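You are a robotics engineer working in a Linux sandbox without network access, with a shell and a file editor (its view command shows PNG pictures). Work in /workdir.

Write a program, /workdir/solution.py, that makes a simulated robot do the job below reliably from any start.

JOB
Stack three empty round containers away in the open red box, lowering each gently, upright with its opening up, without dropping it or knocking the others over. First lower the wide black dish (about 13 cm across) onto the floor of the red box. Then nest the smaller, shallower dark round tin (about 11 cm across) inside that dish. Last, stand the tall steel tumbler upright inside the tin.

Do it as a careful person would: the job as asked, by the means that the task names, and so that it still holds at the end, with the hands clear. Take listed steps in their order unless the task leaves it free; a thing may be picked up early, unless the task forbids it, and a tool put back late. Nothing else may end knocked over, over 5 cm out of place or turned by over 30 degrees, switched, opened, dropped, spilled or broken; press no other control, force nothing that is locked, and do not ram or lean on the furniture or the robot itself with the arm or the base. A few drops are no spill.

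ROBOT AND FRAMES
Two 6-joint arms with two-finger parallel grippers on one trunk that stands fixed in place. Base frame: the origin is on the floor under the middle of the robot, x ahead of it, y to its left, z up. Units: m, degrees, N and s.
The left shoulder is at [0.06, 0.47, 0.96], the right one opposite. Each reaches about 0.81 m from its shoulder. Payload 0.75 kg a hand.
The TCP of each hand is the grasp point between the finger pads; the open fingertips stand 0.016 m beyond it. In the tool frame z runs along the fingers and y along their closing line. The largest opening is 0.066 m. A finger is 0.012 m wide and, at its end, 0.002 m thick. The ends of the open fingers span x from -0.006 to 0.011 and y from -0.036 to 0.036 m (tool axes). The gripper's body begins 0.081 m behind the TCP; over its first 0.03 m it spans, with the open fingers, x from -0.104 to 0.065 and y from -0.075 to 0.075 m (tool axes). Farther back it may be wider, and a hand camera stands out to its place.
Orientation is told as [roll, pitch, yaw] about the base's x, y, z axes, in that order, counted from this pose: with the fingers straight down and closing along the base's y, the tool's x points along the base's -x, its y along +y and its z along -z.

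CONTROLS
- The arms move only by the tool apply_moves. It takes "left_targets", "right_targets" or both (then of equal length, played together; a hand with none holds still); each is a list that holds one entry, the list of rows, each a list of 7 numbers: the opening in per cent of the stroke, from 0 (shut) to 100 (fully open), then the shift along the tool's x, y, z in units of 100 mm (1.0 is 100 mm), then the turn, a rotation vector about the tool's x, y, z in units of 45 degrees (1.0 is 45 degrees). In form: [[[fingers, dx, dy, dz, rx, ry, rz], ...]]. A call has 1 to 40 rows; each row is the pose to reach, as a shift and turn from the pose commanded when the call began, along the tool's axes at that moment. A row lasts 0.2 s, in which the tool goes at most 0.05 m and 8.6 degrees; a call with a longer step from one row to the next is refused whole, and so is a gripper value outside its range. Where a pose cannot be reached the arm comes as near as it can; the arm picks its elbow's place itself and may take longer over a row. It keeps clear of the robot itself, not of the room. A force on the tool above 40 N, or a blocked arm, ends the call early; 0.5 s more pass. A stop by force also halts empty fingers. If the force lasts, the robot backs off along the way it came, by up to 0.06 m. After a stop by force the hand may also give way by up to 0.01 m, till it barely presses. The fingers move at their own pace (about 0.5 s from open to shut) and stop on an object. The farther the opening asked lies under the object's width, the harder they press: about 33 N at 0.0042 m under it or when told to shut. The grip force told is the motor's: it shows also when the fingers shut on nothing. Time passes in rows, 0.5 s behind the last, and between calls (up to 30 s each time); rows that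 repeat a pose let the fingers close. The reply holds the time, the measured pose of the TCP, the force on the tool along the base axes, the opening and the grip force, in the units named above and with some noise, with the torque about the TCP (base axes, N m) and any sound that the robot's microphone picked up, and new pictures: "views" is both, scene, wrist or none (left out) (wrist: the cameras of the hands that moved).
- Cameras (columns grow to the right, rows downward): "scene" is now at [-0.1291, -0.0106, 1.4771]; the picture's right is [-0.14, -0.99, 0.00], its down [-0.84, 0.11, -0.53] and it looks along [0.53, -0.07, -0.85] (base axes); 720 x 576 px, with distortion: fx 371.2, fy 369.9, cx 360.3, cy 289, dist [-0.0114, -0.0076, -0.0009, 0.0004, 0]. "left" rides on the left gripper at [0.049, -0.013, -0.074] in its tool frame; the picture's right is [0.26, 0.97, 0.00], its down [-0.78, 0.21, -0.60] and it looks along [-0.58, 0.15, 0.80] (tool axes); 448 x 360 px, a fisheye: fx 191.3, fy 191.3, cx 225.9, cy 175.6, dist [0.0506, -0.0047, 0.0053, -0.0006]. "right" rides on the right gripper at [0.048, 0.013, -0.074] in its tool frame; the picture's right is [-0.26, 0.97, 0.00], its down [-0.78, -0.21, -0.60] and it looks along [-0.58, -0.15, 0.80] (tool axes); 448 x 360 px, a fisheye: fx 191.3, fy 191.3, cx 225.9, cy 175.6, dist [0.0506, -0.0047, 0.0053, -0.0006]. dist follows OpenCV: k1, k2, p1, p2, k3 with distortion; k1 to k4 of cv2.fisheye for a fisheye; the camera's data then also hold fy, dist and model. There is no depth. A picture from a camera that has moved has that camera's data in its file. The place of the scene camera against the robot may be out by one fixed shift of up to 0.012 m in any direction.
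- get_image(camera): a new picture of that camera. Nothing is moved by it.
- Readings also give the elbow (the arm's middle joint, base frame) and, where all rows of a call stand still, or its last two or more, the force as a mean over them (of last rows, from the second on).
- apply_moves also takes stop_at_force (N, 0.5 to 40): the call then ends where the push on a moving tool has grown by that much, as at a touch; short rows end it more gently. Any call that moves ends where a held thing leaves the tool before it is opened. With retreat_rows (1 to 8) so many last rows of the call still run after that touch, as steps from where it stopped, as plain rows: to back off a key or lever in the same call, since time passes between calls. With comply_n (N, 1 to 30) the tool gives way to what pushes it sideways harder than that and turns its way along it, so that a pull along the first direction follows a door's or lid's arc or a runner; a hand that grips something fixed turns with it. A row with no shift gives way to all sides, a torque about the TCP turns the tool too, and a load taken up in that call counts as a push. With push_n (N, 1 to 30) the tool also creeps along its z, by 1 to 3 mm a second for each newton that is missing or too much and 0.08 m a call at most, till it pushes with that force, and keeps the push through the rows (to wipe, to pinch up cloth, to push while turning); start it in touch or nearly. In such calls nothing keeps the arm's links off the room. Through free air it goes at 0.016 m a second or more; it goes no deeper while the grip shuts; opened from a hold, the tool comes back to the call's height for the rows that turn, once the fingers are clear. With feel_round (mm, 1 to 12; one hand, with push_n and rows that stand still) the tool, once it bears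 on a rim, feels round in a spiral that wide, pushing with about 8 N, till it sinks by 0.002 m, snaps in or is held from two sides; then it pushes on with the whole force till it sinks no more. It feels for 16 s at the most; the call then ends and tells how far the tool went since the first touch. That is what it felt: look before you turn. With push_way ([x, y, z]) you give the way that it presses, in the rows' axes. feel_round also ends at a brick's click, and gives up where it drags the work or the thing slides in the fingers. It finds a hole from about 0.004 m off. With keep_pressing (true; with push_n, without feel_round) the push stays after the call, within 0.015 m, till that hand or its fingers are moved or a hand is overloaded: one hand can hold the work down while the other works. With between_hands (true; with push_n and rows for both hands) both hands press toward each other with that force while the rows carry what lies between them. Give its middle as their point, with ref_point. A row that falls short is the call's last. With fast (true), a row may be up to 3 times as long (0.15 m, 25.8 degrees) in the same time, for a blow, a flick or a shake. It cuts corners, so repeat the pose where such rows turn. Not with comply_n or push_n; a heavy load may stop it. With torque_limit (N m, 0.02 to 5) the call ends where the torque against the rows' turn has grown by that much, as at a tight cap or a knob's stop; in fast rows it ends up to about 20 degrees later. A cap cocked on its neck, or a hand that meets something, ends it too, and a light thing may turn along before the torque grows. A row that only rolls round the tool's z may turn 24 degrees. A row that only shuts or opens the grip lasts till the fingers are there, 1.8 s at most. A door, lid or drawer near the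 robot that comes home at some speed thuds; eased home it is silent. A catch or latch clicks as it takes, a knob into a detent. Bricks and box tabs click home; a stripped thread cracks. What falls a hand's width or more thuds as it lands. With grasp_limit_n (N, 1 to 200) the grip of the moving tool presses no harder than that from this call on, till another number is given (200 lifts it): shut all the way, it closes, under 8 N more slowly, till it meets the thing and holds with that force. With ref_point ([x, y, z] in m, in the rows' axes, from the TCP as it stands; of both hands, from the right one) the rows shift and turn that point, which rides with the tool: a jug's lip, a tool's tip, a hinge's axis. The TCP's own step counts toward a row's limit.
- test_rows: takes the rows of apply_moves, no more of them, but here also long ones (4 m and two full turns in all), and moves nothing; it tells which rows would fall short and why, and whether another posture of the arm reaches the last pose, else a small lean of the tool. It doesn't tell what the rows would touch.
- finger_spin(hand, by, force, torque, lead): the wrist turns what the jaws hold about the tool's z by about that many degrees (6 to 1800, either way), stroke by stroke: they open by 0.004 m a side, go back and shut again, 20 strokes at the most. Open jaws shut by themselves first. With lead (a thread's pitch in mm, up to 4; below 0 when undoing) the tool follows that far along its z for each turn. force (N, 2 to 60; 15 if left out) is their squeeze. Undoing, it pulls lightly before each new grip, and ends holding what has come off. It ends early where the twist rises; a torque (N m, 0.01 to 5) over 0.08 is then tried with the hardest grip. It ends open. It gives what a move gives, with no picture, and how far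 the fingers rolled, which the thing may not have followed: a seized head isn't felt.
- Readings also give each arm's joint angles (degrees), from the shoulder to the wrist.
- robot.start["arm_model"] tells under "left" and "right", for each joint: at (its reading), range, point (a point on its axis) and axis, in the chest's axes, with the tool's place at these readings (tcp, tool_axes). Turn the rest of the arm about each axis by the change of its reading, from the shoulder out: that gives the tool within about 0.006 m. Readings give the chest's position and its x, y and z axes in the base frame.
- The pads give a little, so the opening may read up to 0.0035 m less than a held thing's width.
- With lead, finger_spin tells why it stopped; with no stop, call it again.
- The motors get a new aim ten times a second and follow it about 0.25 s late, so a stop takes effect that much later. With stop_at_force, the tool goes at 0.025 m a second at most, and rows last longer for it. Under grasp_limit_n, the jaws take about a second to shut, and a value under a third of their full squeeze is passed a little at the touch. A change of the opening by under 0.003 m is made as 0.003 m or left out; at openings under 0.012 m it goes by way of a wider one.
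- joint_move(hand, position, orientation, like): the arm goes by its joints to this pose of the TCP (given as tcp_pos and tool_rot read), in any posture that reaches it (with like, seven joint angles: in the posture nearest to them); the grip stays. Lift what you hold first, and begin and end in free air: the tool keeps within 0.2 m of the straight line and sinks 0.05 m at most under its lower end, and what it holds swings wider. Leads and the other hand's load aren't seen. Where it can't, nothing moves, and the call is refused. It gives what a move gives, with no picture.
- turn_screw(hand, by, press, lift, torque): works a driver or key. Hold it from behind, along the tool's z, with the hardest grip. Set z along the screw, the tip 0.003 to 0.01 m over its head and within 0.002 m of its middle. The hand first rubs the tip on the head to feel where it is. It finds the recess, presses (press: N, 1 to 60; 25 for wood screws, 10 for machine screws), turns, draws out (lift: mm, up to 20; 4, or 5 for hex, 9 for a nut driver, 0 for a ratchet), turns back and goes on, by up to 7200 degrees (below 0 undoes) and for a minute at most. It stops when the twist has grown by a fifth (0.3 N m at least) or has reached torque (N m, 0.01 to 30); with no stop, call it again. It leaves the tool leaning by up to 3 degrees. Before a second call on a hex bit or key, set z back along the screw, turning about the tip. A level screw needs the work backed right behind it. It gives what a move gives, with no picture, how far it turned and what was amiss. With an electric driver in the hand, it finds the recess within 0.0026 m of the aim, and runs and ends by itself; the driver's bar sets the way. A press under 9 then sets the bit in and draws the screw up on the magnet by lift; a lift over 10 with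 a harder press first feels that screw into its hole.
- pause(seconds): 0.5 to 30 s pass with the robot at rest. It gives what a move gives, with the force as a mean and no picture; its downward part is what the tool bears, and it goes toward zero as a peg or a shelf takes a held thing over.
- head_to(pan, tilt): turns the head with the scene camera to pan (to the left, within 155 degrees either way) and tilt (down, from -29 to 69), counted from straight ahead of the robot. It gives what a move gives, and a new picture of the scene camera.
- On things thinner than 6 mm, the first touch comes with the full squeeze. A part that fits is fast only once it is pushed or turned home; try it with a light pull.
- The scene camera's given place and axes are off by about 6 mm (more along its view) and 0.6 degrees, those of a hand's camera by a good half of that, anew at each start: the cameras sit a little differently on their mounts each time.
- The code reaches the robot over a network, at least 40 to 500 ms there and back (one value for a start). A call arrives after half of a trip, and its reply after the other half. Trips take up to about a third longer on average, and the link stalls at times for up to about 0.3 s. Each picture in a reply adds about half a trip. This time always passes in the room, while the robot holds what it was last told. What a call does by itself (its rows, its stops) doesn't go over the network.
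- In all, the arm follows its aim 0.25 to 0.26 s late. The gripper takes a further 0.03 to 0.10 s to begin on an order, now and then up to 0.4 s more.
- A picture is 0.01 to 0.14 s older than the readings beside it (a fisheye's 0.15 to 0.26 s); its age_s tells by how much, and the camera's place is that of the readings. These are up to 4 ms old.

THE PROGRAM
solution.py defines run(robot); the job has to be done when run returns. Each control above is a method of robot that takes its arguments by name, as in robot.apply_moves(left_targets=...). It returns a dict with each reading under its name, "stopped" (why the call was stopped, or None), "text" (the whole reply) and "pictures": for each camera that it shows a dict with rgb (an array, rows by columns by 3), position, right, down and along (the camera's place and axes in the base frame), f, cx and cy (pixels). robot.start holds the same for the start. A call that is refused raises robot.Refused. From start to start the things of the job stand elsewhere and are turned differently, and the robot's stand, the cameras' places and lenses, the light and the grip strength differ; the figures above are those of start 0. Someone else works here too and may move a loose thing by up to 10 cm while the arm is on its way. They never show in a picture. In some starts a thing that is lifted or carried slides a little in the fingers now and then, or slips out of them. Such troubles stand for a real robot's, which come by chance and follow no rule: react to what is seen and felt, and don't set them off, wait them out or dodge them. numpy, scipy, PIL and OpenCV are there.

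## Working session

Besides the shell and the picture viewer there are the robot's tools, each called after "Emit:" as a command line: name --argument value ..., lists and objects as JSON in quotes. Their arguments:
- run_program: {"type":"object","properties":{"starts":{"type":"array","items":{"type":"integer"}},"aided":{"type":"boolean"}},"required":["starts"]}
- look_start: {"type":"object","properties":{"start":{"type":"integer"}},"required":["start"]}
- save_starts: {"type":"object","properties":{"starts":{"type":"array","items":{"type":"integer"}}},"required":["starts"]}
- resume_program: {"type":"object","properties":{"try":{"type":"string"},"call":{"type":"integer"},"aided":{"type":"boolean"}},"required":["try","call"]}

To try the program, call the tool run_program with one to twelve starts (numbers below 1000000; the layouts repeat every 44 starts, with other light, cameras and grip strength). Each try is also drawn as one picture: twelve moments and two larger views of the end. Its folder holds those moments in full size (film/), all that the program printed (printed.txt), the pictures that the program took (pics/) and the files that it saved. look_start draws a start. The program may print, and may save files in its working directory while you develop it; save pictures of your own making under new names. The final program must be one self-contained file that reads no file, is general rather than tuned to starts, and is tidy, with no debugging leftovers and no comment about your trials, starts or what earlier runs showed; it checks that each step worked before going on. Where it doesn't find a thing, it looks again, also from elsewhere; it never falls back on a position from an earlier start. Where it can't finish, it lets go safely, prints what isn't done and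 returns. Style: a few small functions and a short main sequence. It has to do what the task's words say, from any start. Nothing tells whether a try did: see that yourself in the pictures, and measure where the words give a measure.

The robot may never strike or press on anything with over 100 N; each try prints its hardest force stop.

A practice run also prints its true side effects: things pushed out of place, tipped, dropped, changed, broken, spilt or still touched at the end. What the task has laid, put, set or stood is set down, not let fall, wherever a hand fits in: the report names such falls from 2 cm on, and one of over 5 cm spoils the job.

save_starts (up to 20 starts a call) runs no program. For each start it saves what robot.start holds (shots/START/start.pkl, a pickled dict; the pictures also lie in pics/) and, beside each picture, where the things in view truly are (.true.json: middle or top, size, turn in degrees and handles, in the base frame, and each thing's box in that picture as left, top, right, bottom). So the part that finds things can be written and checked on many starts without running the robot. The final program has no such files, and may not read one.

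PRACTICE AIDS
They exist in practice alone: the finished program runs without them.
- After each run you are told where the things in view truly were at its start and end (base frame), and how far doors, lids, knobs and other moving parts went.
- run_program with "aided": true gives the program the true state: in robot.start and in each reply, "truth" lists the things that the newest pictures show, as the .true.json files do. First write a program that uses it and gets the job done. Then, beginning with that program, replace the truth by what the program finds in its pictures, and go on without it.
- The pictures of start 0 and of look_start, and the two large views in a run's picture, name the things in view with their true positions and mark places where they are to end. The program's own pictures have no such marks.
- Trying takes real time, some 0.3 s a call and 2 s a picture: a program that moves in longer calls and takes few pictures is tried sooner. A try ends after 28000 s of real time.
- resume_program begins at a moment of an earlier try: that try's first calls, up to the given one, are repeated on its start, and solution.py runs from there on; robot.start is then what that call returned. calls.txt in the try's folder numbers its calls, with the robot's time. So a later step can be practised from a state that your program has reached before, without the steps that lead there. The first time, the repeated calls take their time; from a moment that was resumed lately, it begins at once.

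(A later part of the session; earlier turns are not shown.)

View /workdir/view/a.png

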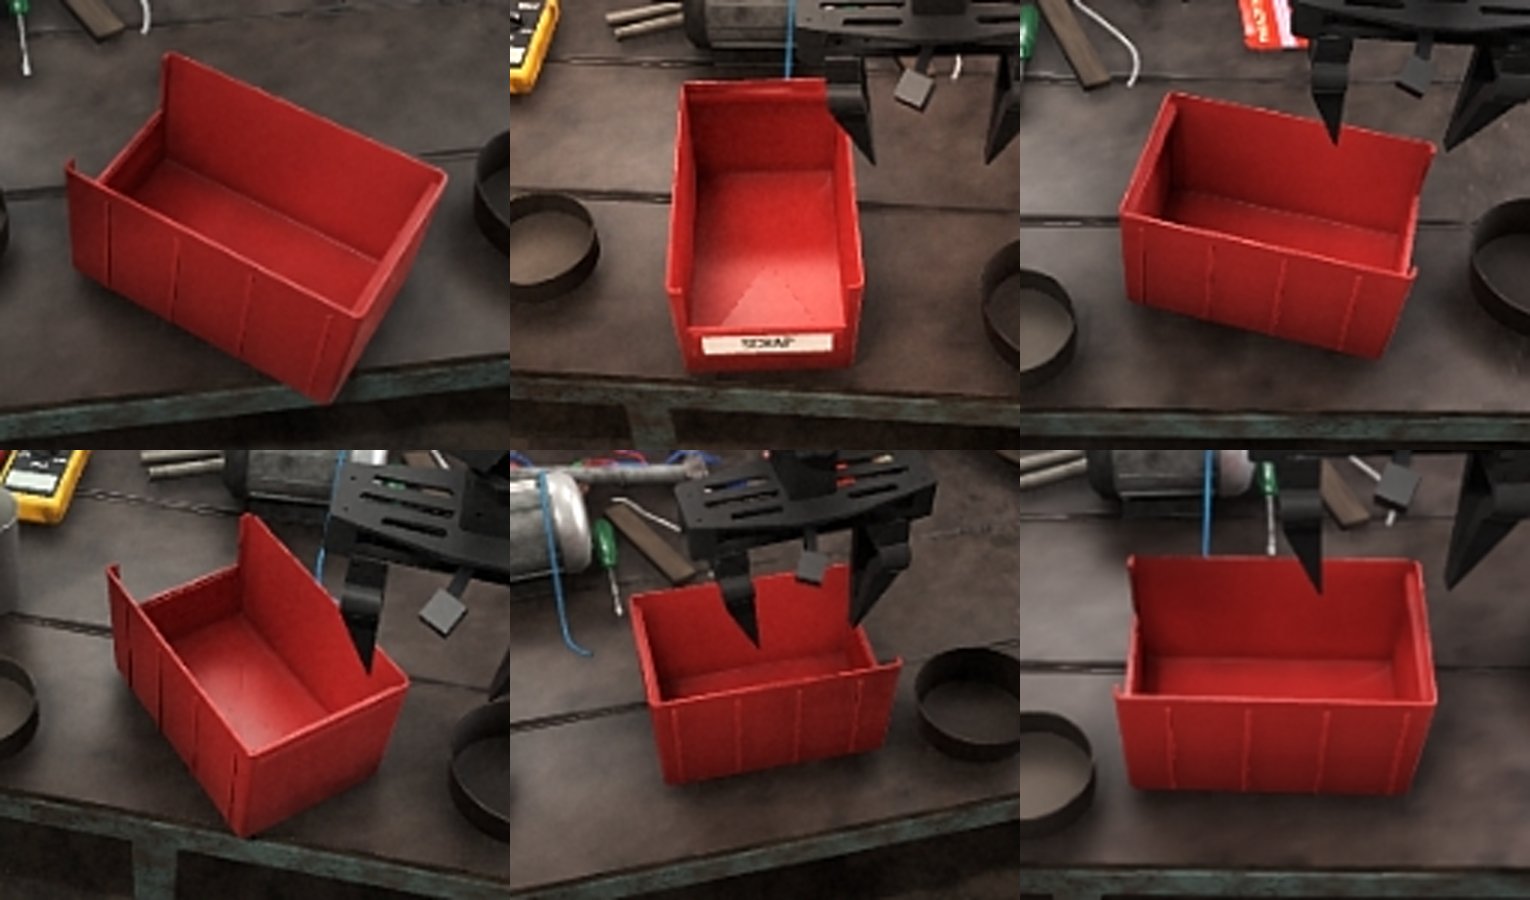

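```bash
mkdir -p /workdir/dev; cd /workdir/dev; cat > exp_lib.py <<'EOF'
import pickle, numpy as np, cv2
from scipy.spatial.transform import Rotation as Rot
R0 = np.diag([-1., 1., -1.])
def rpy2R(r): return Rot.from_euler('xyz', r, degrees=True).as_matrix() @ R0
def R2rpy(R): return Rot.from_matrix(R @ R0).as_euler('xyz', degrees=True)
LOG = []
class Bot:
    def __init__(s, robot):
        s.r = robot; s.last = dict(robot.start); s.grip = {'left': 100, 'right': 100}
        LOG.append(('start', robot.start))
    def note(s, tag, rep):
        s.last.update(rep); LOG.append((tag, rep)); return rep
    def pose(s, h): return np.array(s.last[h + '_tcp_pos']), rpy2R(s.last[h + '_tool_rot'])
    def rel(s, h, d, w=np.zeros(3), grip=None, step=0.04, hold=0, tag='rel', **kw):
        p, R = s.pose(h)
        if grip is not None: s.grip[h] = grip
        dt, wt = R.T @ np.asarray(d, float), R.T @ w
        n = int(max(1, np.ceil(np.linalg.norm(dt) / step), np.ceil(np.degrees(np.linalg.norm(wt)) / 8)))
        rows = [[s.grip[h], *(dt * k / n * 10), *(np.degrees(wt) * k / n / 45)] for k in range(1, n + 1)]
        rows += [rows[-1]] * hold
        return s.note(tag, s.r.apply_moves(**{h + '_targets': [[[float(v) for v in r] for r in rows]]}, **kw))
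    def go(s, h, p, R, tag='go', **kw):
        p0, Rn = s.pose(h)
        rep = s.rel(h, np.array(p) - p0, Rot.from_matrix(R @ Rn.T).as_rotvec(), tag=tag, **kw)
        p1, R1 = s.pose(h)
        print(tag, h, 't', rep['time_s'], 'err mm', np.round((p1 - p) * 1000, 1), 'deg', np.round(np.degrees(Rot.from_matrix(R1 @ R.T).as_rotvec()), 1), 'F', rep[h + '_force'], rep['stopped'])
        return rep
    def pic(s, cam, tag):
        return s.note(tag, s.r.get_image(camera=cam))
def dump():
    pickle.dump(LOG, open('log.pkl', 'wb'))
EOF
cat > e1.py <<'EOF'
def run(robot):
    b = Bot(robot)
    T = {t['name']: t for t in robot.start['truth']} if isinstance(robot.start['truth'], list) else robot.start['truth']
    print(T)
    try:
        r = b.go('left', [0.3, 0.5, 1.1], rpy2R([0, 0, 0]))
        print(r['text'])
        b.go('right', [0.3, -0.6, 1.1], rpy2R([0, 0, 0]))
        r = b.note('head', robot.head_to(pan=0, tilt=50)); print(r['text'])
        box = np.array(T['scrap box']['centre'])
        for i, (dx, dy, z, yaw) in enumerate([(0, 0, 1.0, 0), (0, 0, 0.92, 0), (-0.065, 0, 0.92, 90), (0.065, 0, 0.92, 90), (0.0, 0, 0.92, -90)]):
            b.go('right', [box[0] + dx, box[1] + dy, z], rpy2R([0, 0, yaw]))
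            b.go('right', [box[0] + dx, box[1] + dy, z], rpy2R([0, 0, yaw]), hold=2, views='both', tag='box%d' % i)
        d = np.array(T['black parts dish']['centre'])
        b.go('right', [d[0], d[1], 0.95], rpy2R([0, 0, 0]))
        for i, (dx, dy, z, yaw) in enumerate([(0, 0, 0.9, 0), (0, -0.066, 0.85, 0), (0, -0.066, 0.82, 0)]):
            b.go('right', [d[0] + dx, d[1] + dy, z], rpy2R([0, 0, yaw]))
            b.go('right', [d[0] + dx, d[1] + dy, z], rpy2R([0, 0, yaw]), hold=2, views='both', tag='dish%d' % i)
        for nm, rr, top in (('round tin', 0.054, 0.782), ('steel tumbler', 0.037, 0.864)):
            d = np.array(T[nm]['centre'])
            b.go('left', [d[0], d[1], 1.0], rpy2R([0, 0, 0]))
            for i, (dx, dy, z, yaw) in enumerate([(0, 0, top + .1, 0), (0, rr, top + .05, 0), (0, rr, top + .025, 0)]):
                b.go('left', [d[0] + dx, d[1] + dy, z], rpy2R([0, 0, yaw]))
                b.go('left', [d[0] + dx, d[1] + dy, z], rpy2R([0, 0, yaw]), hold=2, views='both', tag=nm[-3:] + '%d' % i)
            b.go('left', [d[0], d[1], 1.0], rpy2R([0, 0, 0]))
    finally:
        dump()
EOF
cat exp_lib.py e1.py > ../solution.py
```

```text
(no output)
```

Emit:
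run_program --starts '[0]' --aided true

```text
start 0: the program ran to its end; ended at 78 s after 36 calls; force stops 0; side effects: none; picture: runs/004_start0/film.png
truly, at the start (base frame, m): black parts dish middle [0.447, -0.464, 0.773], turned 55.0 degrees; scrap box middle [0.46, -0.154, 0.812], turned 93.0 degrees; round tin middle [0.423, 0.045, 0.766], turned 24.0 degrees; steel tumbler middle [0.49, 0.258, 0.807], turned -177.0 degrees
truly, at the end (base frame, m): black parts dish middle [0.447, -0.464, 0.773], turned 55.0 degrees; scrap box middle [0.46, -0.154, 0.812], turned 93.0 degrees; round tin middle [0.423, 0.045, 0.766], turned 24.0 degrees; steel tumbler middle [0.49, 0.258, 0.807], turned -177.0 degrees; tester dial middle [0.774, 0.335, 0.788], turned to 0.0 degrees (shut 0.0, open 110.0); yellow tester middle [0.76, 0.335, 0.766], turned 90.0 degrees; cooler motor shaft middle [0.793, 0.157, 0.81], turned to -0.0 degrees (shut 0.0, open 360.0); red test probe middle [0.73, 0.398, 0.756], turned 180.0 degrees; black test probe middle [0.73, 0.422, 0.756], turned 180.0 degrees; steel drift tube middle [0.806, 0.181, 0.758], turned 114.0 degrees; teal wire middle [0.764, 0.017, 0.813]; grey cooler motor middle [0.798, 0.056, 0.809], turned 93.0 degrees; steel drift tube middle [0.828, 0.195, 0.758], turned 110.0 degrees; black probe lead middle [0.791, 0.451, 0.752]; red probe lead middle [0.793, 0.452, 0.752]; scorched capacitor middle [0.718, 0.552, 0.766], turned 180.0 degrees
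truly, parts that move: cooler motor shaft turns from 0 (shut) to 360 (open) degrees: -0 at the start, -0 to -0 on the way, -0 at the end; tester dial turns from 0 (shut) to 110 (open) degrees: 0 at the start, 0 to 0 on the way, 0 at the end
ght t 20.7 err mm [ -1.2  -2.8 -13.1] deg [-1.2  1.6 -0.1] F [14.4, 13.2, -0.8] None
box2 right t 22.3 err mm [-1.1 -1.1 -3.8] deg [-0.5  0.5  0.4] F [4.6, 4.4, -5.0] None
go right t 24.6 err mm [-1.3  0.1 18.8] deg [ 1.4 -1.4 -0. ] F [-23.7, -15.9, -6.6] None
box3 right t 26.2 err mm [ 0.9  0.7 -0.2] deg [ 0.2 -0.   0. ] F [-26.0, -17.3, -6.0] None
go right t 32.2 err mm [  2.7   0.2 -15.2] deg [-1.   1.4  0.2] F [19.8, 15.5, 0.5] None
box4 right t 33.8 err mm [ 0.  -0.7  0.6] deg [ 0.  -0.1  0.1] F [15.2, 11.8, -1.5] None
go right t 37.6 err mm [-2.3  4.5  0.5] deg [ 1.3 -0.6 -0.3] F [15.3, 1.2, -0.6] None
go right t 39.0 err mm [ 1.3 -2.1 13.1] deg [ 0.4 -1.3  0. ] F [2.3, 0.3, 6.3] None
dish0 right t 40.6 err mm [-0.4 -0.8 -1. ] deg [ 0.   0.  -0.1] F [3.2, -0.8, 7.5] None
go right t 42.7 err mm [ 1.3 -0.2  1.4] deg [-0.1  0.1  0. ] F [3.9, -0.1, 6.1] None
dish1 right t 44.2 err mm [-0.8 -0.7 -1.2] deg [0.  0.3 0. ] F [4.4, -0.7, 5.8] None
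go right t 45.8 err mm [ 1.6 -0.8  2.1] deg [-0.1 -0.3 -0.1] F [4.2, -0.7, 6.4] None
dish2 right t 47.4 err mm [-0.7 -0.4 -2. ] deg [-0.1 -0.3 -0.1] F [4.6, -1.0, 6.4] None
go left t 51.5 err mm [ 0.6  6.7 -5.9] deg [ 1.2  0.1 -0.1] F [-10.1, 12.4, -2.8] None
go left t 53.3 err mm [  0.5   3.  -18.8] deg [1.4 1.  0.1] F [-0.5, 0.5, -5.3] None
tin0 left t 54.9 err mm [ 2.2 -0.1 -3. ] deg [0.1 0.  0.1] F [4.2, -5.0, -6.7] None
go left t 56.7 err mm [-0.4 -4.8  3.5] deg [-0.3 -0.1 -0. ] F [14.8, -16.6, -4.1] None
tin1 left t 58.3 err mm [-0.3  0.2  0.1] deg [-0.5 -0.2 -0. ] F [15.2, -15.3, -3.8] None
go left t 60.0 err mm [ 3.8 -3.8 21.8] deg [-1.6 -1.3 -0. ] F [2.3, -2.0, 6.5] None
tin2 left t 61.5 err mm [-2.5  1.6 -0.4] deg [0. 0. 0.] F [-0.5, 1.7, 4.3] None
go left t 64.3 err mm [  0.4   1.8 -13.7] deg [ 0.7  0.6 -0.1] F [-9.3, 13.6, -3.2] None
go left t 66.5 err mm [ 0.7 -2.3 -9.9] deg [ 0.3  1.2 -0.1] F [19.2, -9.6, 4.0] None
go left t 67.7 err mm [ 0.3 -0.6  1.3] deg [-0.2  0.2  0.1] F [19.2, -8.4, 2.8] None
ler0 left t 69.2 err mm [-0.5  0.1 -1.4] deg [-0.1  0.2  0.1] F [19.3, -9.5, 1.5] None
go left t 71.0 err mm [-1.5 -0.7  1.5] deg [-0.3 -0.3  0.1] F [17.0, -7.7, -1.0] None
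ler1 left t 72.7 err mm [-1.7  0.7  2.1] deg [-0.2 -0.3  0.1] F [-4.0, 0.2, -5.7] None
go left t 74.3 err mm [ 5.  -1.3 15.3] deg [-0.6 -1.7 -0.2] F [0.0, -1.1, 4.5] None
ler2 left t 75.9 err mm [ 0.1  0.8 -0.8] deg [ 0.1 -0.1 -0.2] F [1.8, 0.0, 5.9] None
go left t 77.9 err mm [  0.8   0.2 -15.4] deg [1.  1.7 0.2] F [-4.6, 2.3, -5.7] None
```

```bash
cd /workdir; ls runs/004_start0 runs/004_start0/pics | head -80; head -c 4500 runs/004_start0/printed.txt
```

```text
runs/004_start0:
calls.txt
film
film.png
log.pkl
pics
printed.txt
solution.py

runs/004_start0/pics:
000_left.json
000_left.png
000_right.json
000_right.png
000_scene.json
000_scene.png
004_scene.json
004_scene.png
006_right.json
006_right.png
006_scene.json
006_scene.png
008_right.json
008_right.png
008_scene.json
008_scene.png
010_right.json
010_right.png
010_scene.json
010_scene.png
012_right.json
012_right.png
012_scene.json
012_scene.png
015_right.json
015_right.png
015_scene.json
015_scene.png
019_right.json
019_right.png
019_scene.json
019_scene.png
021_right.json
021_right.png
021_scene.json
021_scene.png
023_right.json
023_right.png
023_scene.json
023_scene.png
027_left.json
027_left.png
027_scene.json
027_scene.png
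029_left.json
029_left.png
029_scene.json
029_scene.png
031_left.json
031_left.png
031_scene.json
031_scene.png
036_left.json
036_left.png
036_scene.json
036_scene.png
038_left.json
038_left.png
038_scene.json
038_scene.png
040_left.json
040_left.png
040_scene.json
040_scene.png
{'black parts dish': {'name': 'black parts dish', 'centre': [0.447, -0.464, 0.773], 'size': [0.136, 0.133, 0.046], 'yaw': 55.0, 'tilt': 0, 'foot_top_z': [0.75, 0.796]}, 'scrap box': {'name': 'scrap box', 'centre': [0.46, -0.154, 0.812], 'size': [0.15, 0.235, 0.125], 'yaw': 93.0, 'tilt': 0, 'foot_top_z': [0.75, 0.875], 'handles': [[0.574, -0.148, 0.815]]}, 'round tin': {'name': 'round tin', 'centre': [0.423, 0.045, 0.766], 'size': [0.108, 0.108, 0.032], 'yaw': 24.0, 'tilt': 0, 'foot_top_z': [0.75, 0.782]}, 'steel tumbler': {'name': 'steel tumbler', 'centre': [0.49, 0.258, 0.807], 'size': [0.076, 0.074, 0.114], 'yaw': -177.0, 'tilt': 0, 'foot_top_z': [0.75, 0.864]}}
go left t 3.2 err mm [-2.7 -1.1 -3.8] deg [-1.   0.9  0. ] F [-0.3, -0.5, -8.5] None
time_s: 3.2
left_tcp_pos: [0.2973, 0.4989, 1.0962]
left_tool_rot: [-1.0, 0.9, 0.0]
left_force: [-0.3, -0.5, -8.5]
left_ft_torque: [0.08, -0.32, 0.03]
left_grip_width: 0.0661
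left_finger_force: 0.0
left_joint angles: [-7.6, -21.7, 0.0, 104.9, 0.9, 97.8, -7.6]
left_elbow: [0.0051, 0.463, 1.2609]
right_tcp_pos: [0.287, -0.2081, 1.149]
right_tool_rot: [-0.3, 0.4, 0.1]
right_force: [0.3, -0.2, 0.1]
right_ft_torque: [-0.07, -0.01, -0.03]
right_grip_width: 0.0661
right_finger_force: 0.0
right_joint angles: [49.0, 0.5, 0.0, 72.2, 0.1, 107.8, 49.0]
right_elbow: [0.1009, -0.4231, 1.2599]
left joints allow a turn about the tool's z of: [160.0, -180.0]
chest position: [0.0001, -0.0, 0.96]
chest axes: [[1.0, 0.0, 0.0], [0.0, 1.0, 0.0], [0.0, 0.0, 1.0]]
head pan, tilt: [-7.8, 57.8]
go right t 6.2 err mm [-4.6  5.1 -3.3] deg [ 1.   0.4 -0. ] F [-9.6, 5.2, -7.9] None
time_s: 7.7
left_tcp_pos: [0.2971, 0.5014, 1.0971]
left_tool_rot: [-1.3, 0.7, 0.1]
left_force: [1.8, -0.3, -2.2]
left_ft_torque: [0.1, -0.1, 0.06]
left_grip_width: 0.0661
left_finger_force: 0.0
left_joint angles: [-8.5, -21.7, 0.0, 104.8, 1.2, 97.8, -8.2]
left_elbow: [0.005, 0.462, 1.2612]
right_tcp_pos: [0.2956, -0.5963, 1.0969]
right_tool_rot: [1.1, 0.3, -0.1]
right_force: [-8.6, 6.0, -5.7]
right_ft_torque: [0.12, 0.43, -0.02]
right_grip_width: 0.0661
right_finger_force: 0.0
right_joint angles: [-28.8, -16.5, 0.0, 100.4, 0.8, 97.0, -28.6]
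right_elbow: [0.035, -0.4562, 1.265]
chest position: [0.0001, -0.0, 0.96]
chest axes: [[1.0, 0.0, 0.0], [0.0, 1.0, 0.0], [0.0, 0.0, 1.0]]
head pan, tilt: [0.0, 50.1]
go right t 11.6 err mm [ 0.9 -6.8 -2.6] deg [-0.8 -0.1  0.1] F [-17.5, -14.4, -9.0] None
box0 right t 13.1 err mm [2.  0.2 0.1] deg [-0.4 -0.1  0.1] F [-18.1, -16.5, -9.2] None
go right t 15.1 err mm [1.7 2.2 3.9] deg [ 0.2 -0.3 -0.2] F [3.8, 2.9, 6.0] None
box1 right t 16.7 err mm [ 0.8  1.2 -2.8] deg [ 0.1 -0.3 -0.2] F [5.0, 3.6, 6.3] None
go right t 20.7 err mm [ -1.2  -2.8 -13.1] deg [-1.2  1.6 -0.1] F [14.4, 13.2, -0.8] None
box2 right t 22.3 err mm [-1.1 -1.1 -3.8] deg [-0.5  0.5  0.4] F [4.6, 4.4, -5.0] None
go right t 24.6 err mm [-1.3  0.1 18.8] deg [ 1.4 -1.4 -0. ] F [-23.7, -15.9, -6.6] None
box3 right t 26.2 err mm [ 0.9  0.7 -0.2] deg [ 0.2 -0.   0. ] F [-26.0, -17.3, -6.0] None
go right t 32.2 err mm [  2.7   0.2 -15.2] deg [-1.   1.4  0.2] F [19.8, 15.5, 0.5] None
box4 right t 33.8 err mm [ 0.  -0.7  0.6] deg [ 0.  -0.1  0.1] F [15.2, 11.8, -1.5] None
go right t 37.6 err mm [-2.3  4.5  0.5] deg [ 1.3 -0.6 -0.3] F [15.3, 1.2, -0.6] None
go right t 39.0 err mm [ 1.3 -2.1 13.1] deg [ 0.4 -1.3  0. ] F [2.3, 0.3, 6.3] None
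dish0 right t 40.6 err mm [-0.4 -0.8 -1. ] deg [ 0.   0.  -0.1] F [3.2, -0.8, 7.5] None
go right t 42.7 err mm [ 1.3 -0.2  1.4] deg [-0.1  0.1  0. ] F [3.9, -0.1, 6.1] None
dish1 right t 44.2 err mm [-0.8 -0.7 -1.2] deg [0.  0.3 0. ] F [4.4, -0.7, 5.8] None
go right t 45.8 err mm [ 1.6 -0.8  2.1] deg [-0.1 -0.3 -0.1] F [4.2, -0.7, 6.4] None
dish2 right t 47.4 err mm [-0.7 -0.4 -2. ] deg [-0.1 -0.3 -0.1] F [4.6, -1.0, 6.4] None
go left t 51.5 err mm [ 0.6  6.7 -5.9] deg [ 1.2  0.1 -0.1] F [-10.1, 12.4, -2.8] None
go left t 53.3 err mm [  0.5   3.  -18.8] deg [1.4 1.  0.1] F [-0.5, 0.5, -5.3] None
tin0 left t 54.9 err mm [ 2.2 -0.1 -3. ] deg [0.1 0.  0.1] F [4.2, -5.0, -6.7] None
go left t 56.7 err mm [-0.4 -4.8  3.5] deg [-0.3 -0.1 -0. ] F [14.8, -16.6, -4.1] None
tin1 left t 58.3 err mm [-0.3  0.2  0.1] deg [-0.5 -0.2 -0. ] F [15.2, -15.3, -3.8] None
go left t 60.0 err mm [ 3.8 -3.8 21.8] deg [-1.6 -1.3 -0. ] F [2.3, -2.0, 6.5] None
tin2 left t 61.5 err mm [-2.5  1.6 -0.4] deg [0. 0. 0.] F [-0.5, 1.7, 4.3] None
go left t 64.3 err mm [  0.4   1.8 -13.7] deg [ 0.7  0.6 -0.1] F [-9.3, 13.6, -3.2] None
```

```bash
cd /workdir; cat > dev/mont.py <<'EOF'
import sys, cv2, numpy as np
def mont(files, out, cols=3, scale=1.0, gamma=1.0, crop=None):
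    ims=[]
    for f in files:
        im=cv2.imread(f) if isinstance(f,str) else f
        if crop: im=im[crop[1]:crop[3],crop[0]:crop[2]]
        im=(255*(im/255.)**gamma).astype(np.uint8)
        im=cv2.resize(im,None,fx=scale,fy=scale,interpolation=cv2.INTER_CUBIC)
        if isinstance(f,str): cv2.putText(im,f.split('/')[-1][:-4],(3,14),0,0.5,(0,255,255),1)
        ims.append(im)
    h=max(i.shape[0] for i in ims); w=max(i.shape[1] for i in ims)
    ims=[cv2.copyMakeBorder(i,0,h-i.shape[0],0,w-i.shape[1],0) for i in ims]
    while len(ims)%cols: ims.append(np.zeros_like(ims[0]))
    cv2.imwrite(out,np.vstack([np.hstack(ims[i:i+cols]) for i in range(0,len(ims),cols)]))
if __name__=='__main__':
    import argparse
    a=argparse.ArgumentParser(); a.add_argument('files',nargs='+'); a.add_argument('-o',default='/workdir/view/a.png'); a.add_argument('-c',type=int,default=3); a.add_argument('-s',type=float,default=1); a.add_argument('-g',type=float,default=1); a.add_argument('--crop',type=int,nargs=4)
    a=a.parse_args(); mont(a.files,a.o,a.c,a.s,a.g,a.crop)
EOF
P=runs/004_start0/pics; python3 dev/mont.py $P/00[68]_right.png $P/01[025]_right.png $P/019_right.png $P/02[13]_right.png $P/02[79]_left.png $P/036_left.png $P/040_left.png -c 3 -s 1.1 -g 0.7; python3 dev/mont.py $P/004_scene.png $P/010_scene.png $P/012_scene.png $P/015_scene.png -c 2 -g 0.7 --crop 0 0 720 420 -o view/b.png
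```

```text
(no output)
```

View /workdir/view/a.png

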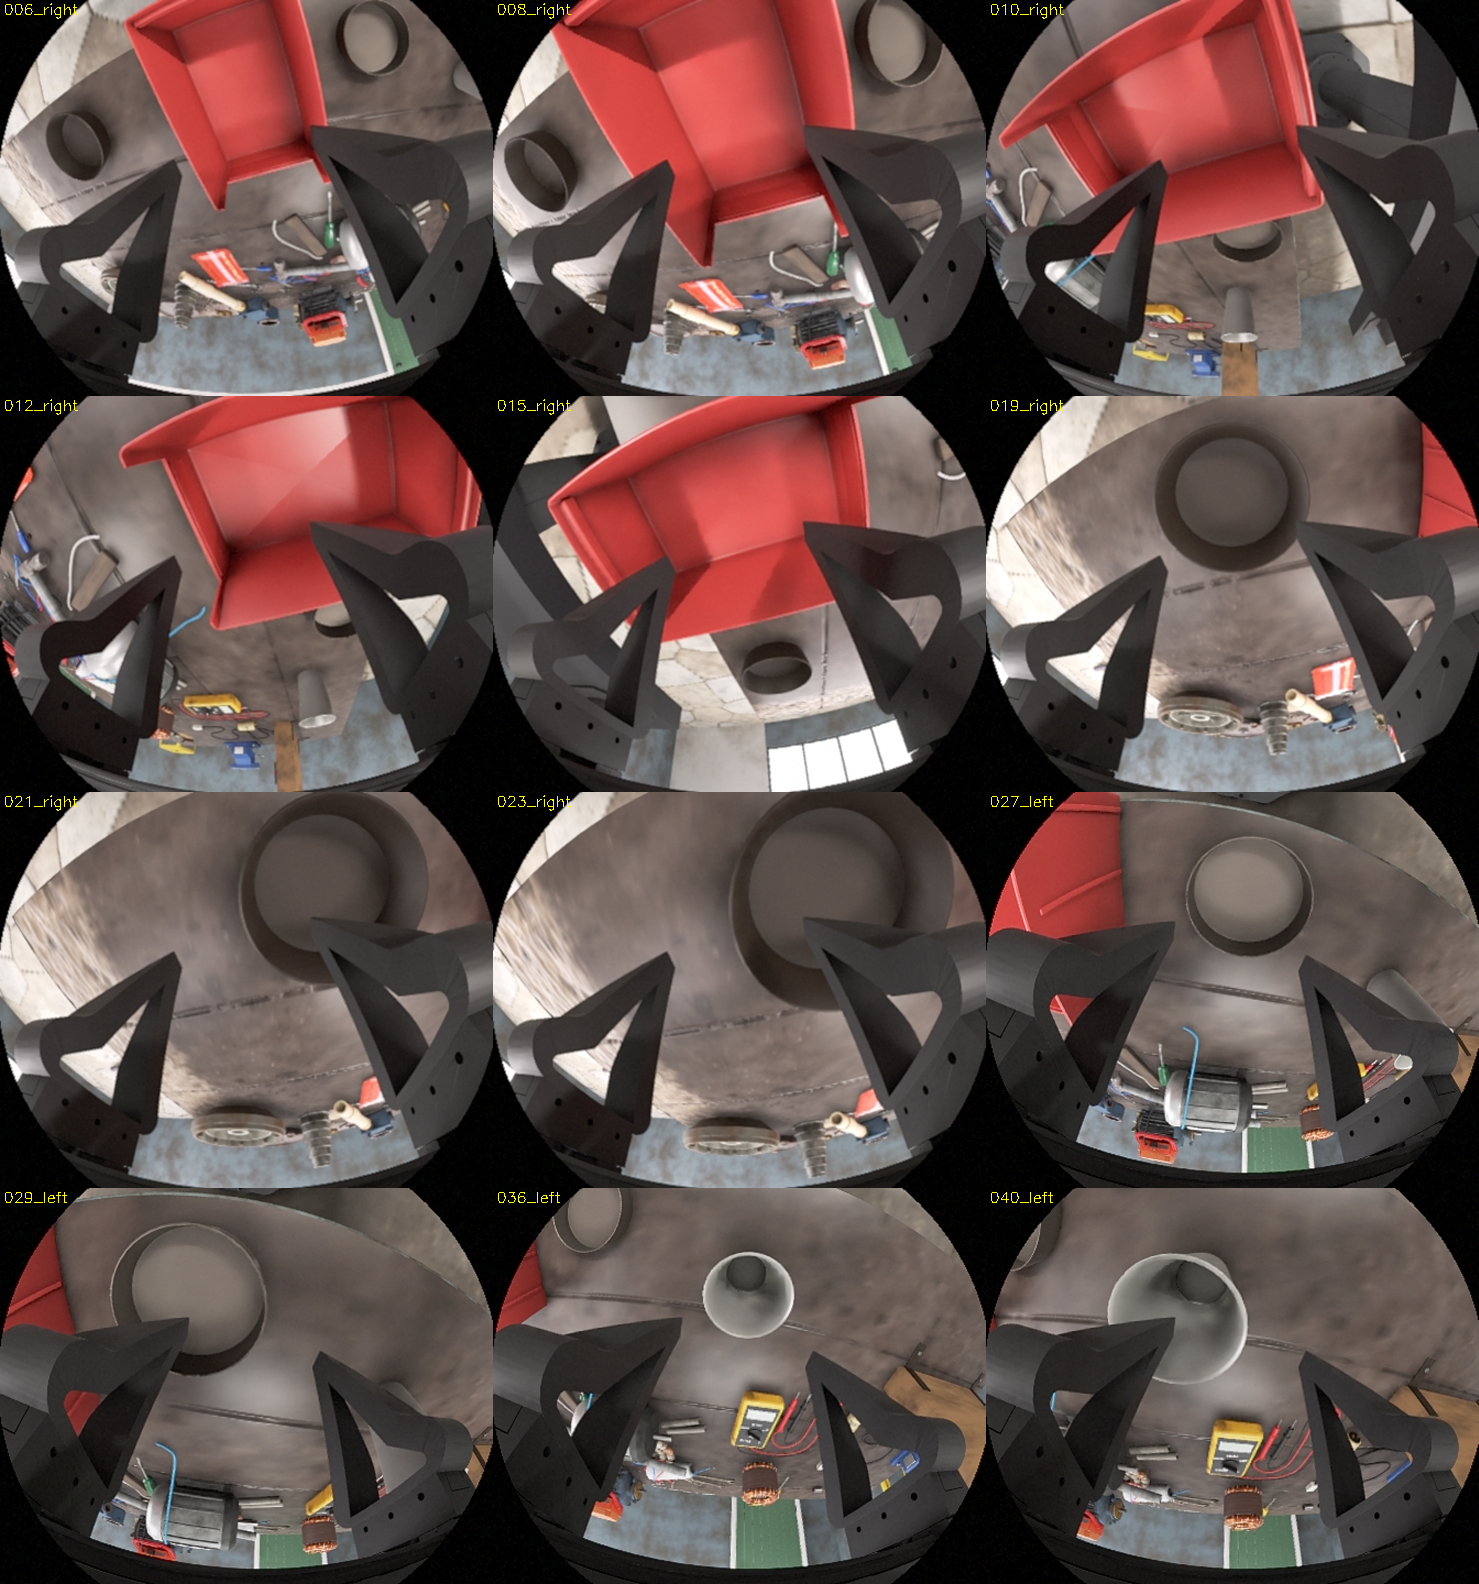

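View /workdir/view/b.png

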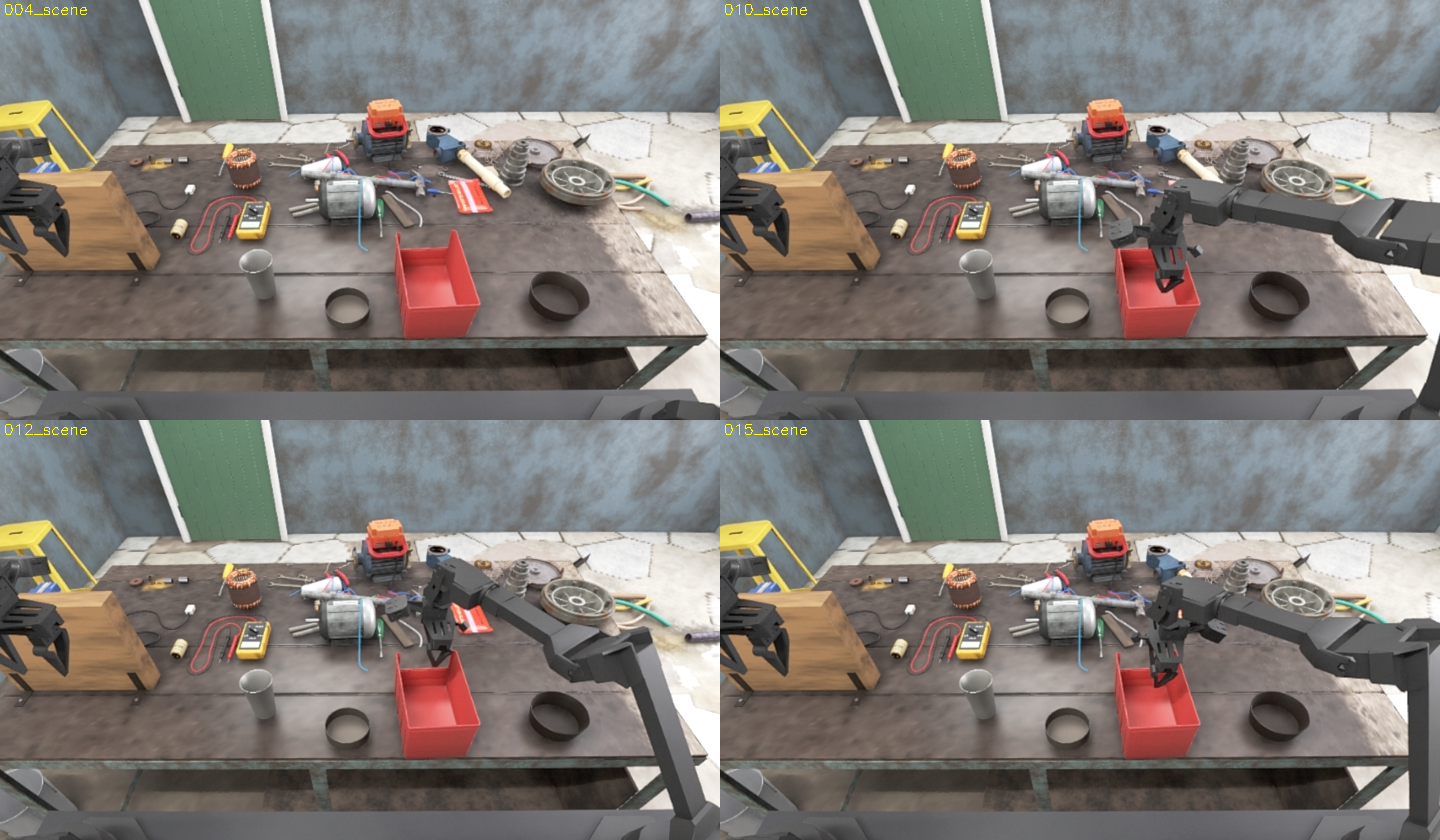

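```bash
cd /workdir; P=runs/004_start0/pics; python3 dev/mont.py $P/008_right.png $P/010_right.png $P/012_right.png $P/015_right.png -c 2 -s 2 -g 0.9 --crop 0 0 448 270
```

```text
(no output)
```

View /workdir/view/a.png

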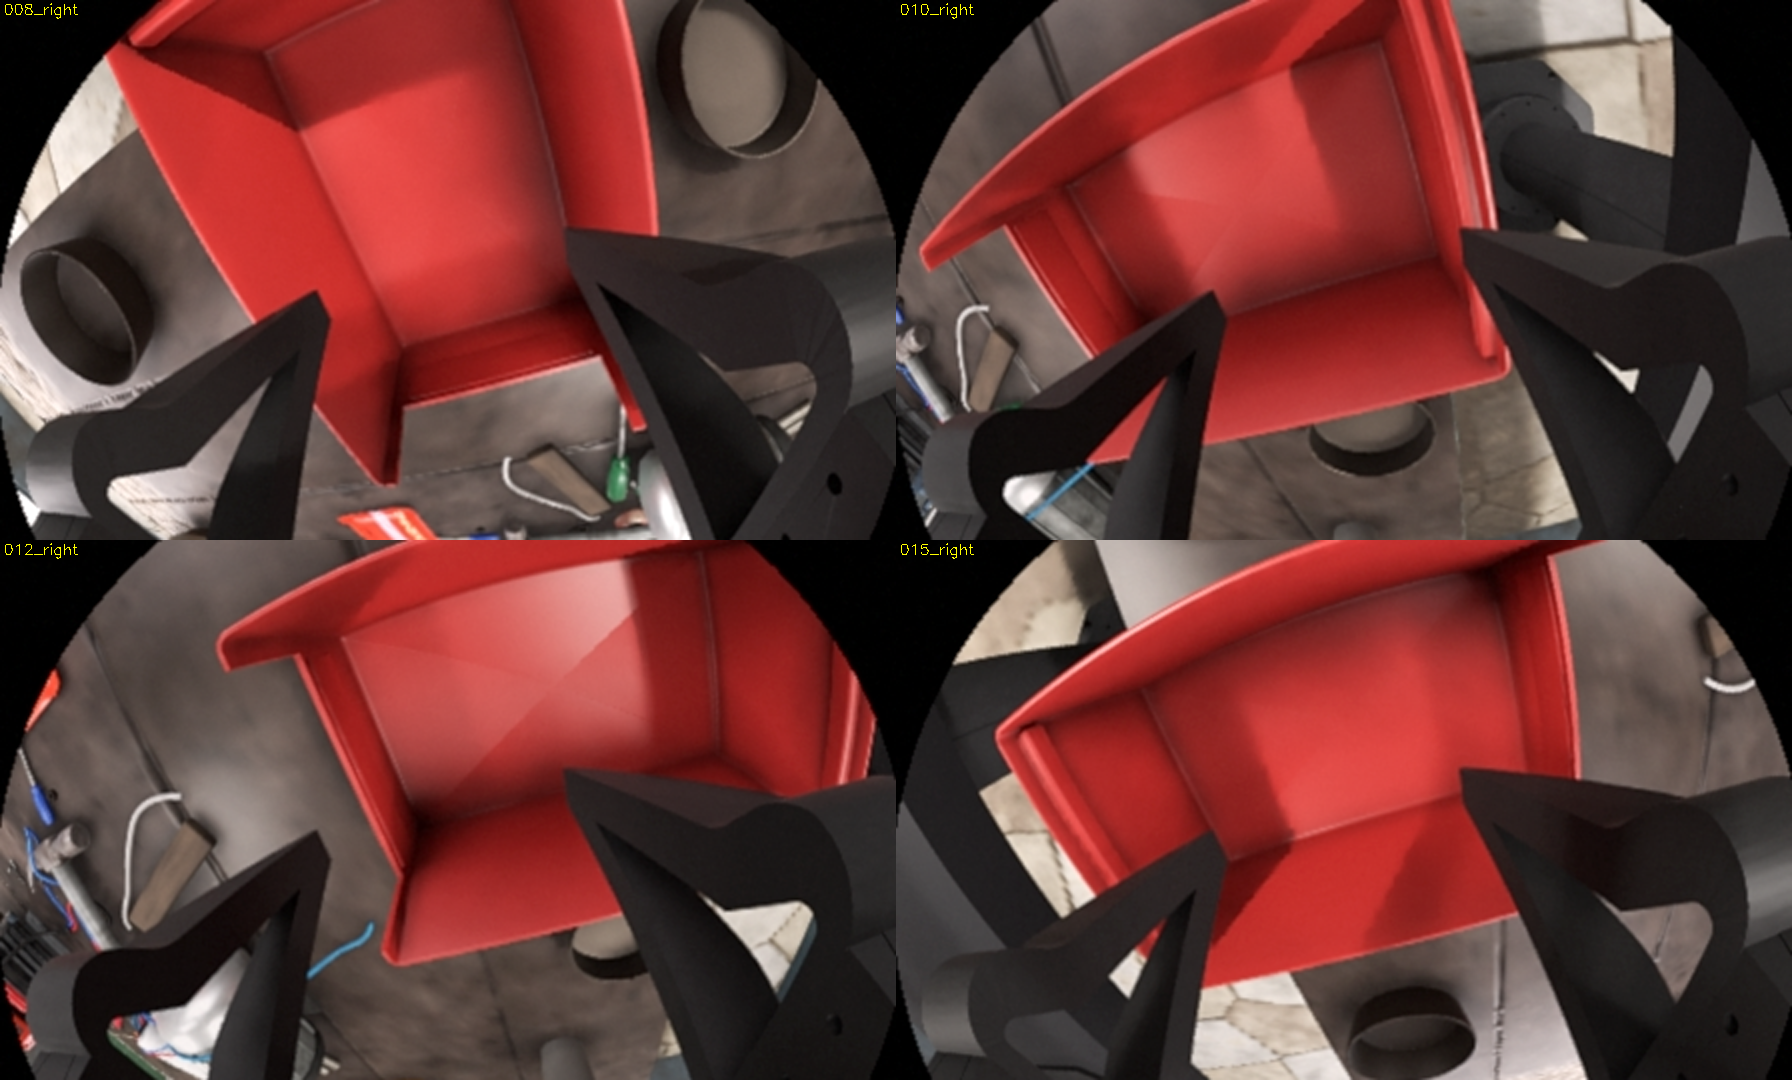

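```bash
cd /workdir/dev; cat > e2.py <<'EOF'
def run(robot):
    b = Bot(robot)
    try:
        b.go('left', [0.3, 0.5, 1.1], rpy2R([0, 0, 0]))
        p = np.array([0.2, -0.2, 1.2])
        b.go('right', p, rpy2R([0, 0, 0]))
        r = b.note('head', robot.head_to(pan=-30, tilt=30))
        c = r['pictures']['scene']['position']
        v = p + [0, 0, 0.08] - c; v /= np.linalg.norm(v)
        z = np.array([0, 0, -1.]); z -= v * (v @ z); z /= np.linalg.norm(z)
        side = np.cross(z, v)
        Rf = np.column_stack([-v, np.cross(z, -v), z])
        b.go('right', p, Rf); b.go('right', p, Rf, views='both', tag='front open', hold=2)
        b.go('right', p, Rf, views='both', tag='front shut', hold=4, grip=0)
        print(b.last['right_grip_width'], b.last['right_finger_force'])
        Rs = Rf @ Rot.from_euler('z', 90, degrees=True).as_matrix()
        b.go('right', p, Rs); b.go('right', p, Rs, views='both', tag='side shut', hold=2)
        for g in (5, 10, 15, 20, 30, 50, 0):
            b.rel('right', [0, 0, 0], grip=g, hold=2, views='wrist', tag='grip%d' % g)
            print(g, b.last['right_grip_width'], b.last['right_finger_force'], b.last['time_s'])
    finally:
        dump()
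EOF
cat exp_lib.py e2.py > ../solution.py
```

```text
(no output)
```

Emit:
run_program --starts '[0]'

```text
start 0: the program ran to its end; ended at 35 s after 15 calls; force stops 0; side effects: none; picture: runs/005_start0/film.png
truly, at the start (base frame, m): black parts dish middle [0.447, -0.464, 0.773], turned 55.0 degrees; scrap box middle [0.46, -0.154, 0.812], turned 93.0 degrees; round tin middle [0.423, 0.045, 0.766], turned 24.0 degrees; steel tumbler middle [0.49, 0.258, 0.807], turned -177.0 degrees
truly, at the end (base frame, m): black parts dish middle [0.447, -0.464, 0.773], turned 55.0 degrees; scrap box middle [0.46, -0.154, 0.812], turned 93.0 degrees; round tin middle [0.423, 0.045, 0.766], turned 24.0 degrees; steel tumbler middle [0.49, 0.258, 0.807], turned -177.0 degrees
go left t 3.2 err mm [-2.7 -1.1 -3.8] deg [-1.   0.9  0. ] F [-0.3, -0.5, -8.5] None
go right t 4.8 err mm [ 3.2  4.7 -8.8] deg [-1.3  0.4  0.1] F [-0.5, -0.8, -10.2] None
go right t 8.9 err mm [-0.7 -3.4  6.5] deg [ 0.8 -0.6  0.2] F [9.1, 7.2, 9.8] None
front open right t 10.4 err mm [-0.6 -1.3  1.5] deg [ 0.6  0.  -0.4] F [7.5, 4.0, 10.8] None
front shut right t 12.9 err mm [-1.8 -0.7  0.7] deg [ 0.2 -0.1 -0.4] F [-5.2, -6.0, -7.6] None
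0.0 24.2
go right t 16.8 err mm [-0.9 -1.5 -0.4] deg [ 0.  -0.2  0.4] F [-7.5, -5.9, -8.4] None
side shut right t 18.4 err mm [-0.3 -0.8 -0.5] deg [-0.2 -0.   0. ] F [-7.5, -6.6, -9.6] None
5 0.0041 0.1 21.3
10 0.0061 0.0 23.6
15 0.0099 0.2 25.7
20 0.013 0.0 27.9
30 0.02 0.1 30.2
50 0.0331 0.1 32.7
0 0.0 26.0 34.8
```

```bash
cd /workdir; cat > dev/cam.py <<'EOF'
import numpy as np, cv2, pickle
from scipy.spatial.transform import Rotation as Rot
R0 = np.diag([-1., 1., -1.])
def rpy2R(r): return Rot.from_euler('xyz', r, degrees=True).as_matrix() @ R0
def axes(p): return np.column_stack([p['right'], p['down'], p['along']])
def proj_c(p, Q):
    Q=np.asarray(Q,float); k = p['dist']
    if p['model'] == 'fisheye':
        r = np.hypot(Q[...,0], Q[...,1]); t = np.arctan2(r, Q[...,2])
        s = t*(1+k[0]*t**2+k[1]*t**4+k[2]*t**6+k[3]*t**8)/np.maximum(r,1e-9)
        x, y = Q[...,0]*s, Q[...,1]*s
    else:
        a, b = Q[...,0]/Q[...,2], Q[...,1]/Q[...,2]; r2=a*a+b*b
        s = 1+k[0]*r2+k[1]*r2**2+k[4]*r2**3
        x = a*s+2*k[2]*a*b+k[3]*(r2+2*a*a); y = b*s+k[2]*(r2+2*b*b)+2*k[3]*a*b
    return np.stack([p['cx']+p['f']*x, p['cy']+p['fy']*y], -1)
def proj(p, P): return proj_c(p, (np.asarray(P)-p['position']) @ axes(p))
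def load(run): return pickle.load(open(f'/workdir/runs/{run}/log.pkl','rb'))
EOF
cat > dev/a1.py <<'EOF'
from cam import *
L=load('005_start0'); ims=[]
for tag,r in L:
    if tag in('front open','front shut','side shut'):
        p=r['pictures']['scene']; P=np.array(r['right_tcp_pos']); R=rpy2R(r['right_tool_rot'])
        s=np.linspace(-.13,.13,650); z=np.linspace(-.22,.04,650)
        S,Z=np.meshgrid(s,z)
        ax=R[:,0] if 'side' in tag else R[:,1]
        uv=proj(p,P+S[...,None]*ax+Z[...,None]*R[:,2]).astype(np.float32)
        im=cv2.remap(p['rgb'][...,::-1],uv[...,0],uv[...,1],cv2.INTER_CUBIC)
        im=(255*(im/255.)**.55).astype(np.uint8)
        for k in range(-12,13,2):
            x=int((k/100+.13)/.26*649); cv2.line(im,(x,0),(x,649),(0,255,255) if k else (0,0,255),1) if k%4==0 else None; cv2.putText(im,str(k),(x,645),0,.4,(255,0,0))
        for k in range(-22,5,2):
            y=int((k/100+.22)/.26*649); cv2.line(im,(0,y),(649,y),(0,255,255) if k else (0,0,255),1) if k%4==0 else None; cv2.putText(im,str(k),(0,y),0,.4,(255,0,0))
        ims.append(im)
cv2.imwrite('/workdir/view/a.png',np.hstack(ims))
EOF
cd dev; python3 a1.py; cd ..; ls runs/005_start0/pics/*right.png
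```

```text
runs/005_start0/pics/000_right.png
runs/005_start0/pics/005_right.png
runs/005_start0/pics/006_right.png
runs/005_start0/pics/008_right.png
runs/005_start0/pics/009_right.png
runs/005_start0/pics/010_right.png
runs/005_start0/pics/012_right.png
runs/005_start0/pics/013_right.png
runs/005_start0/pics/014_right.png
runs/005_start0/pics/016_right.png
runs/005_start0/pics/017_right.png
```

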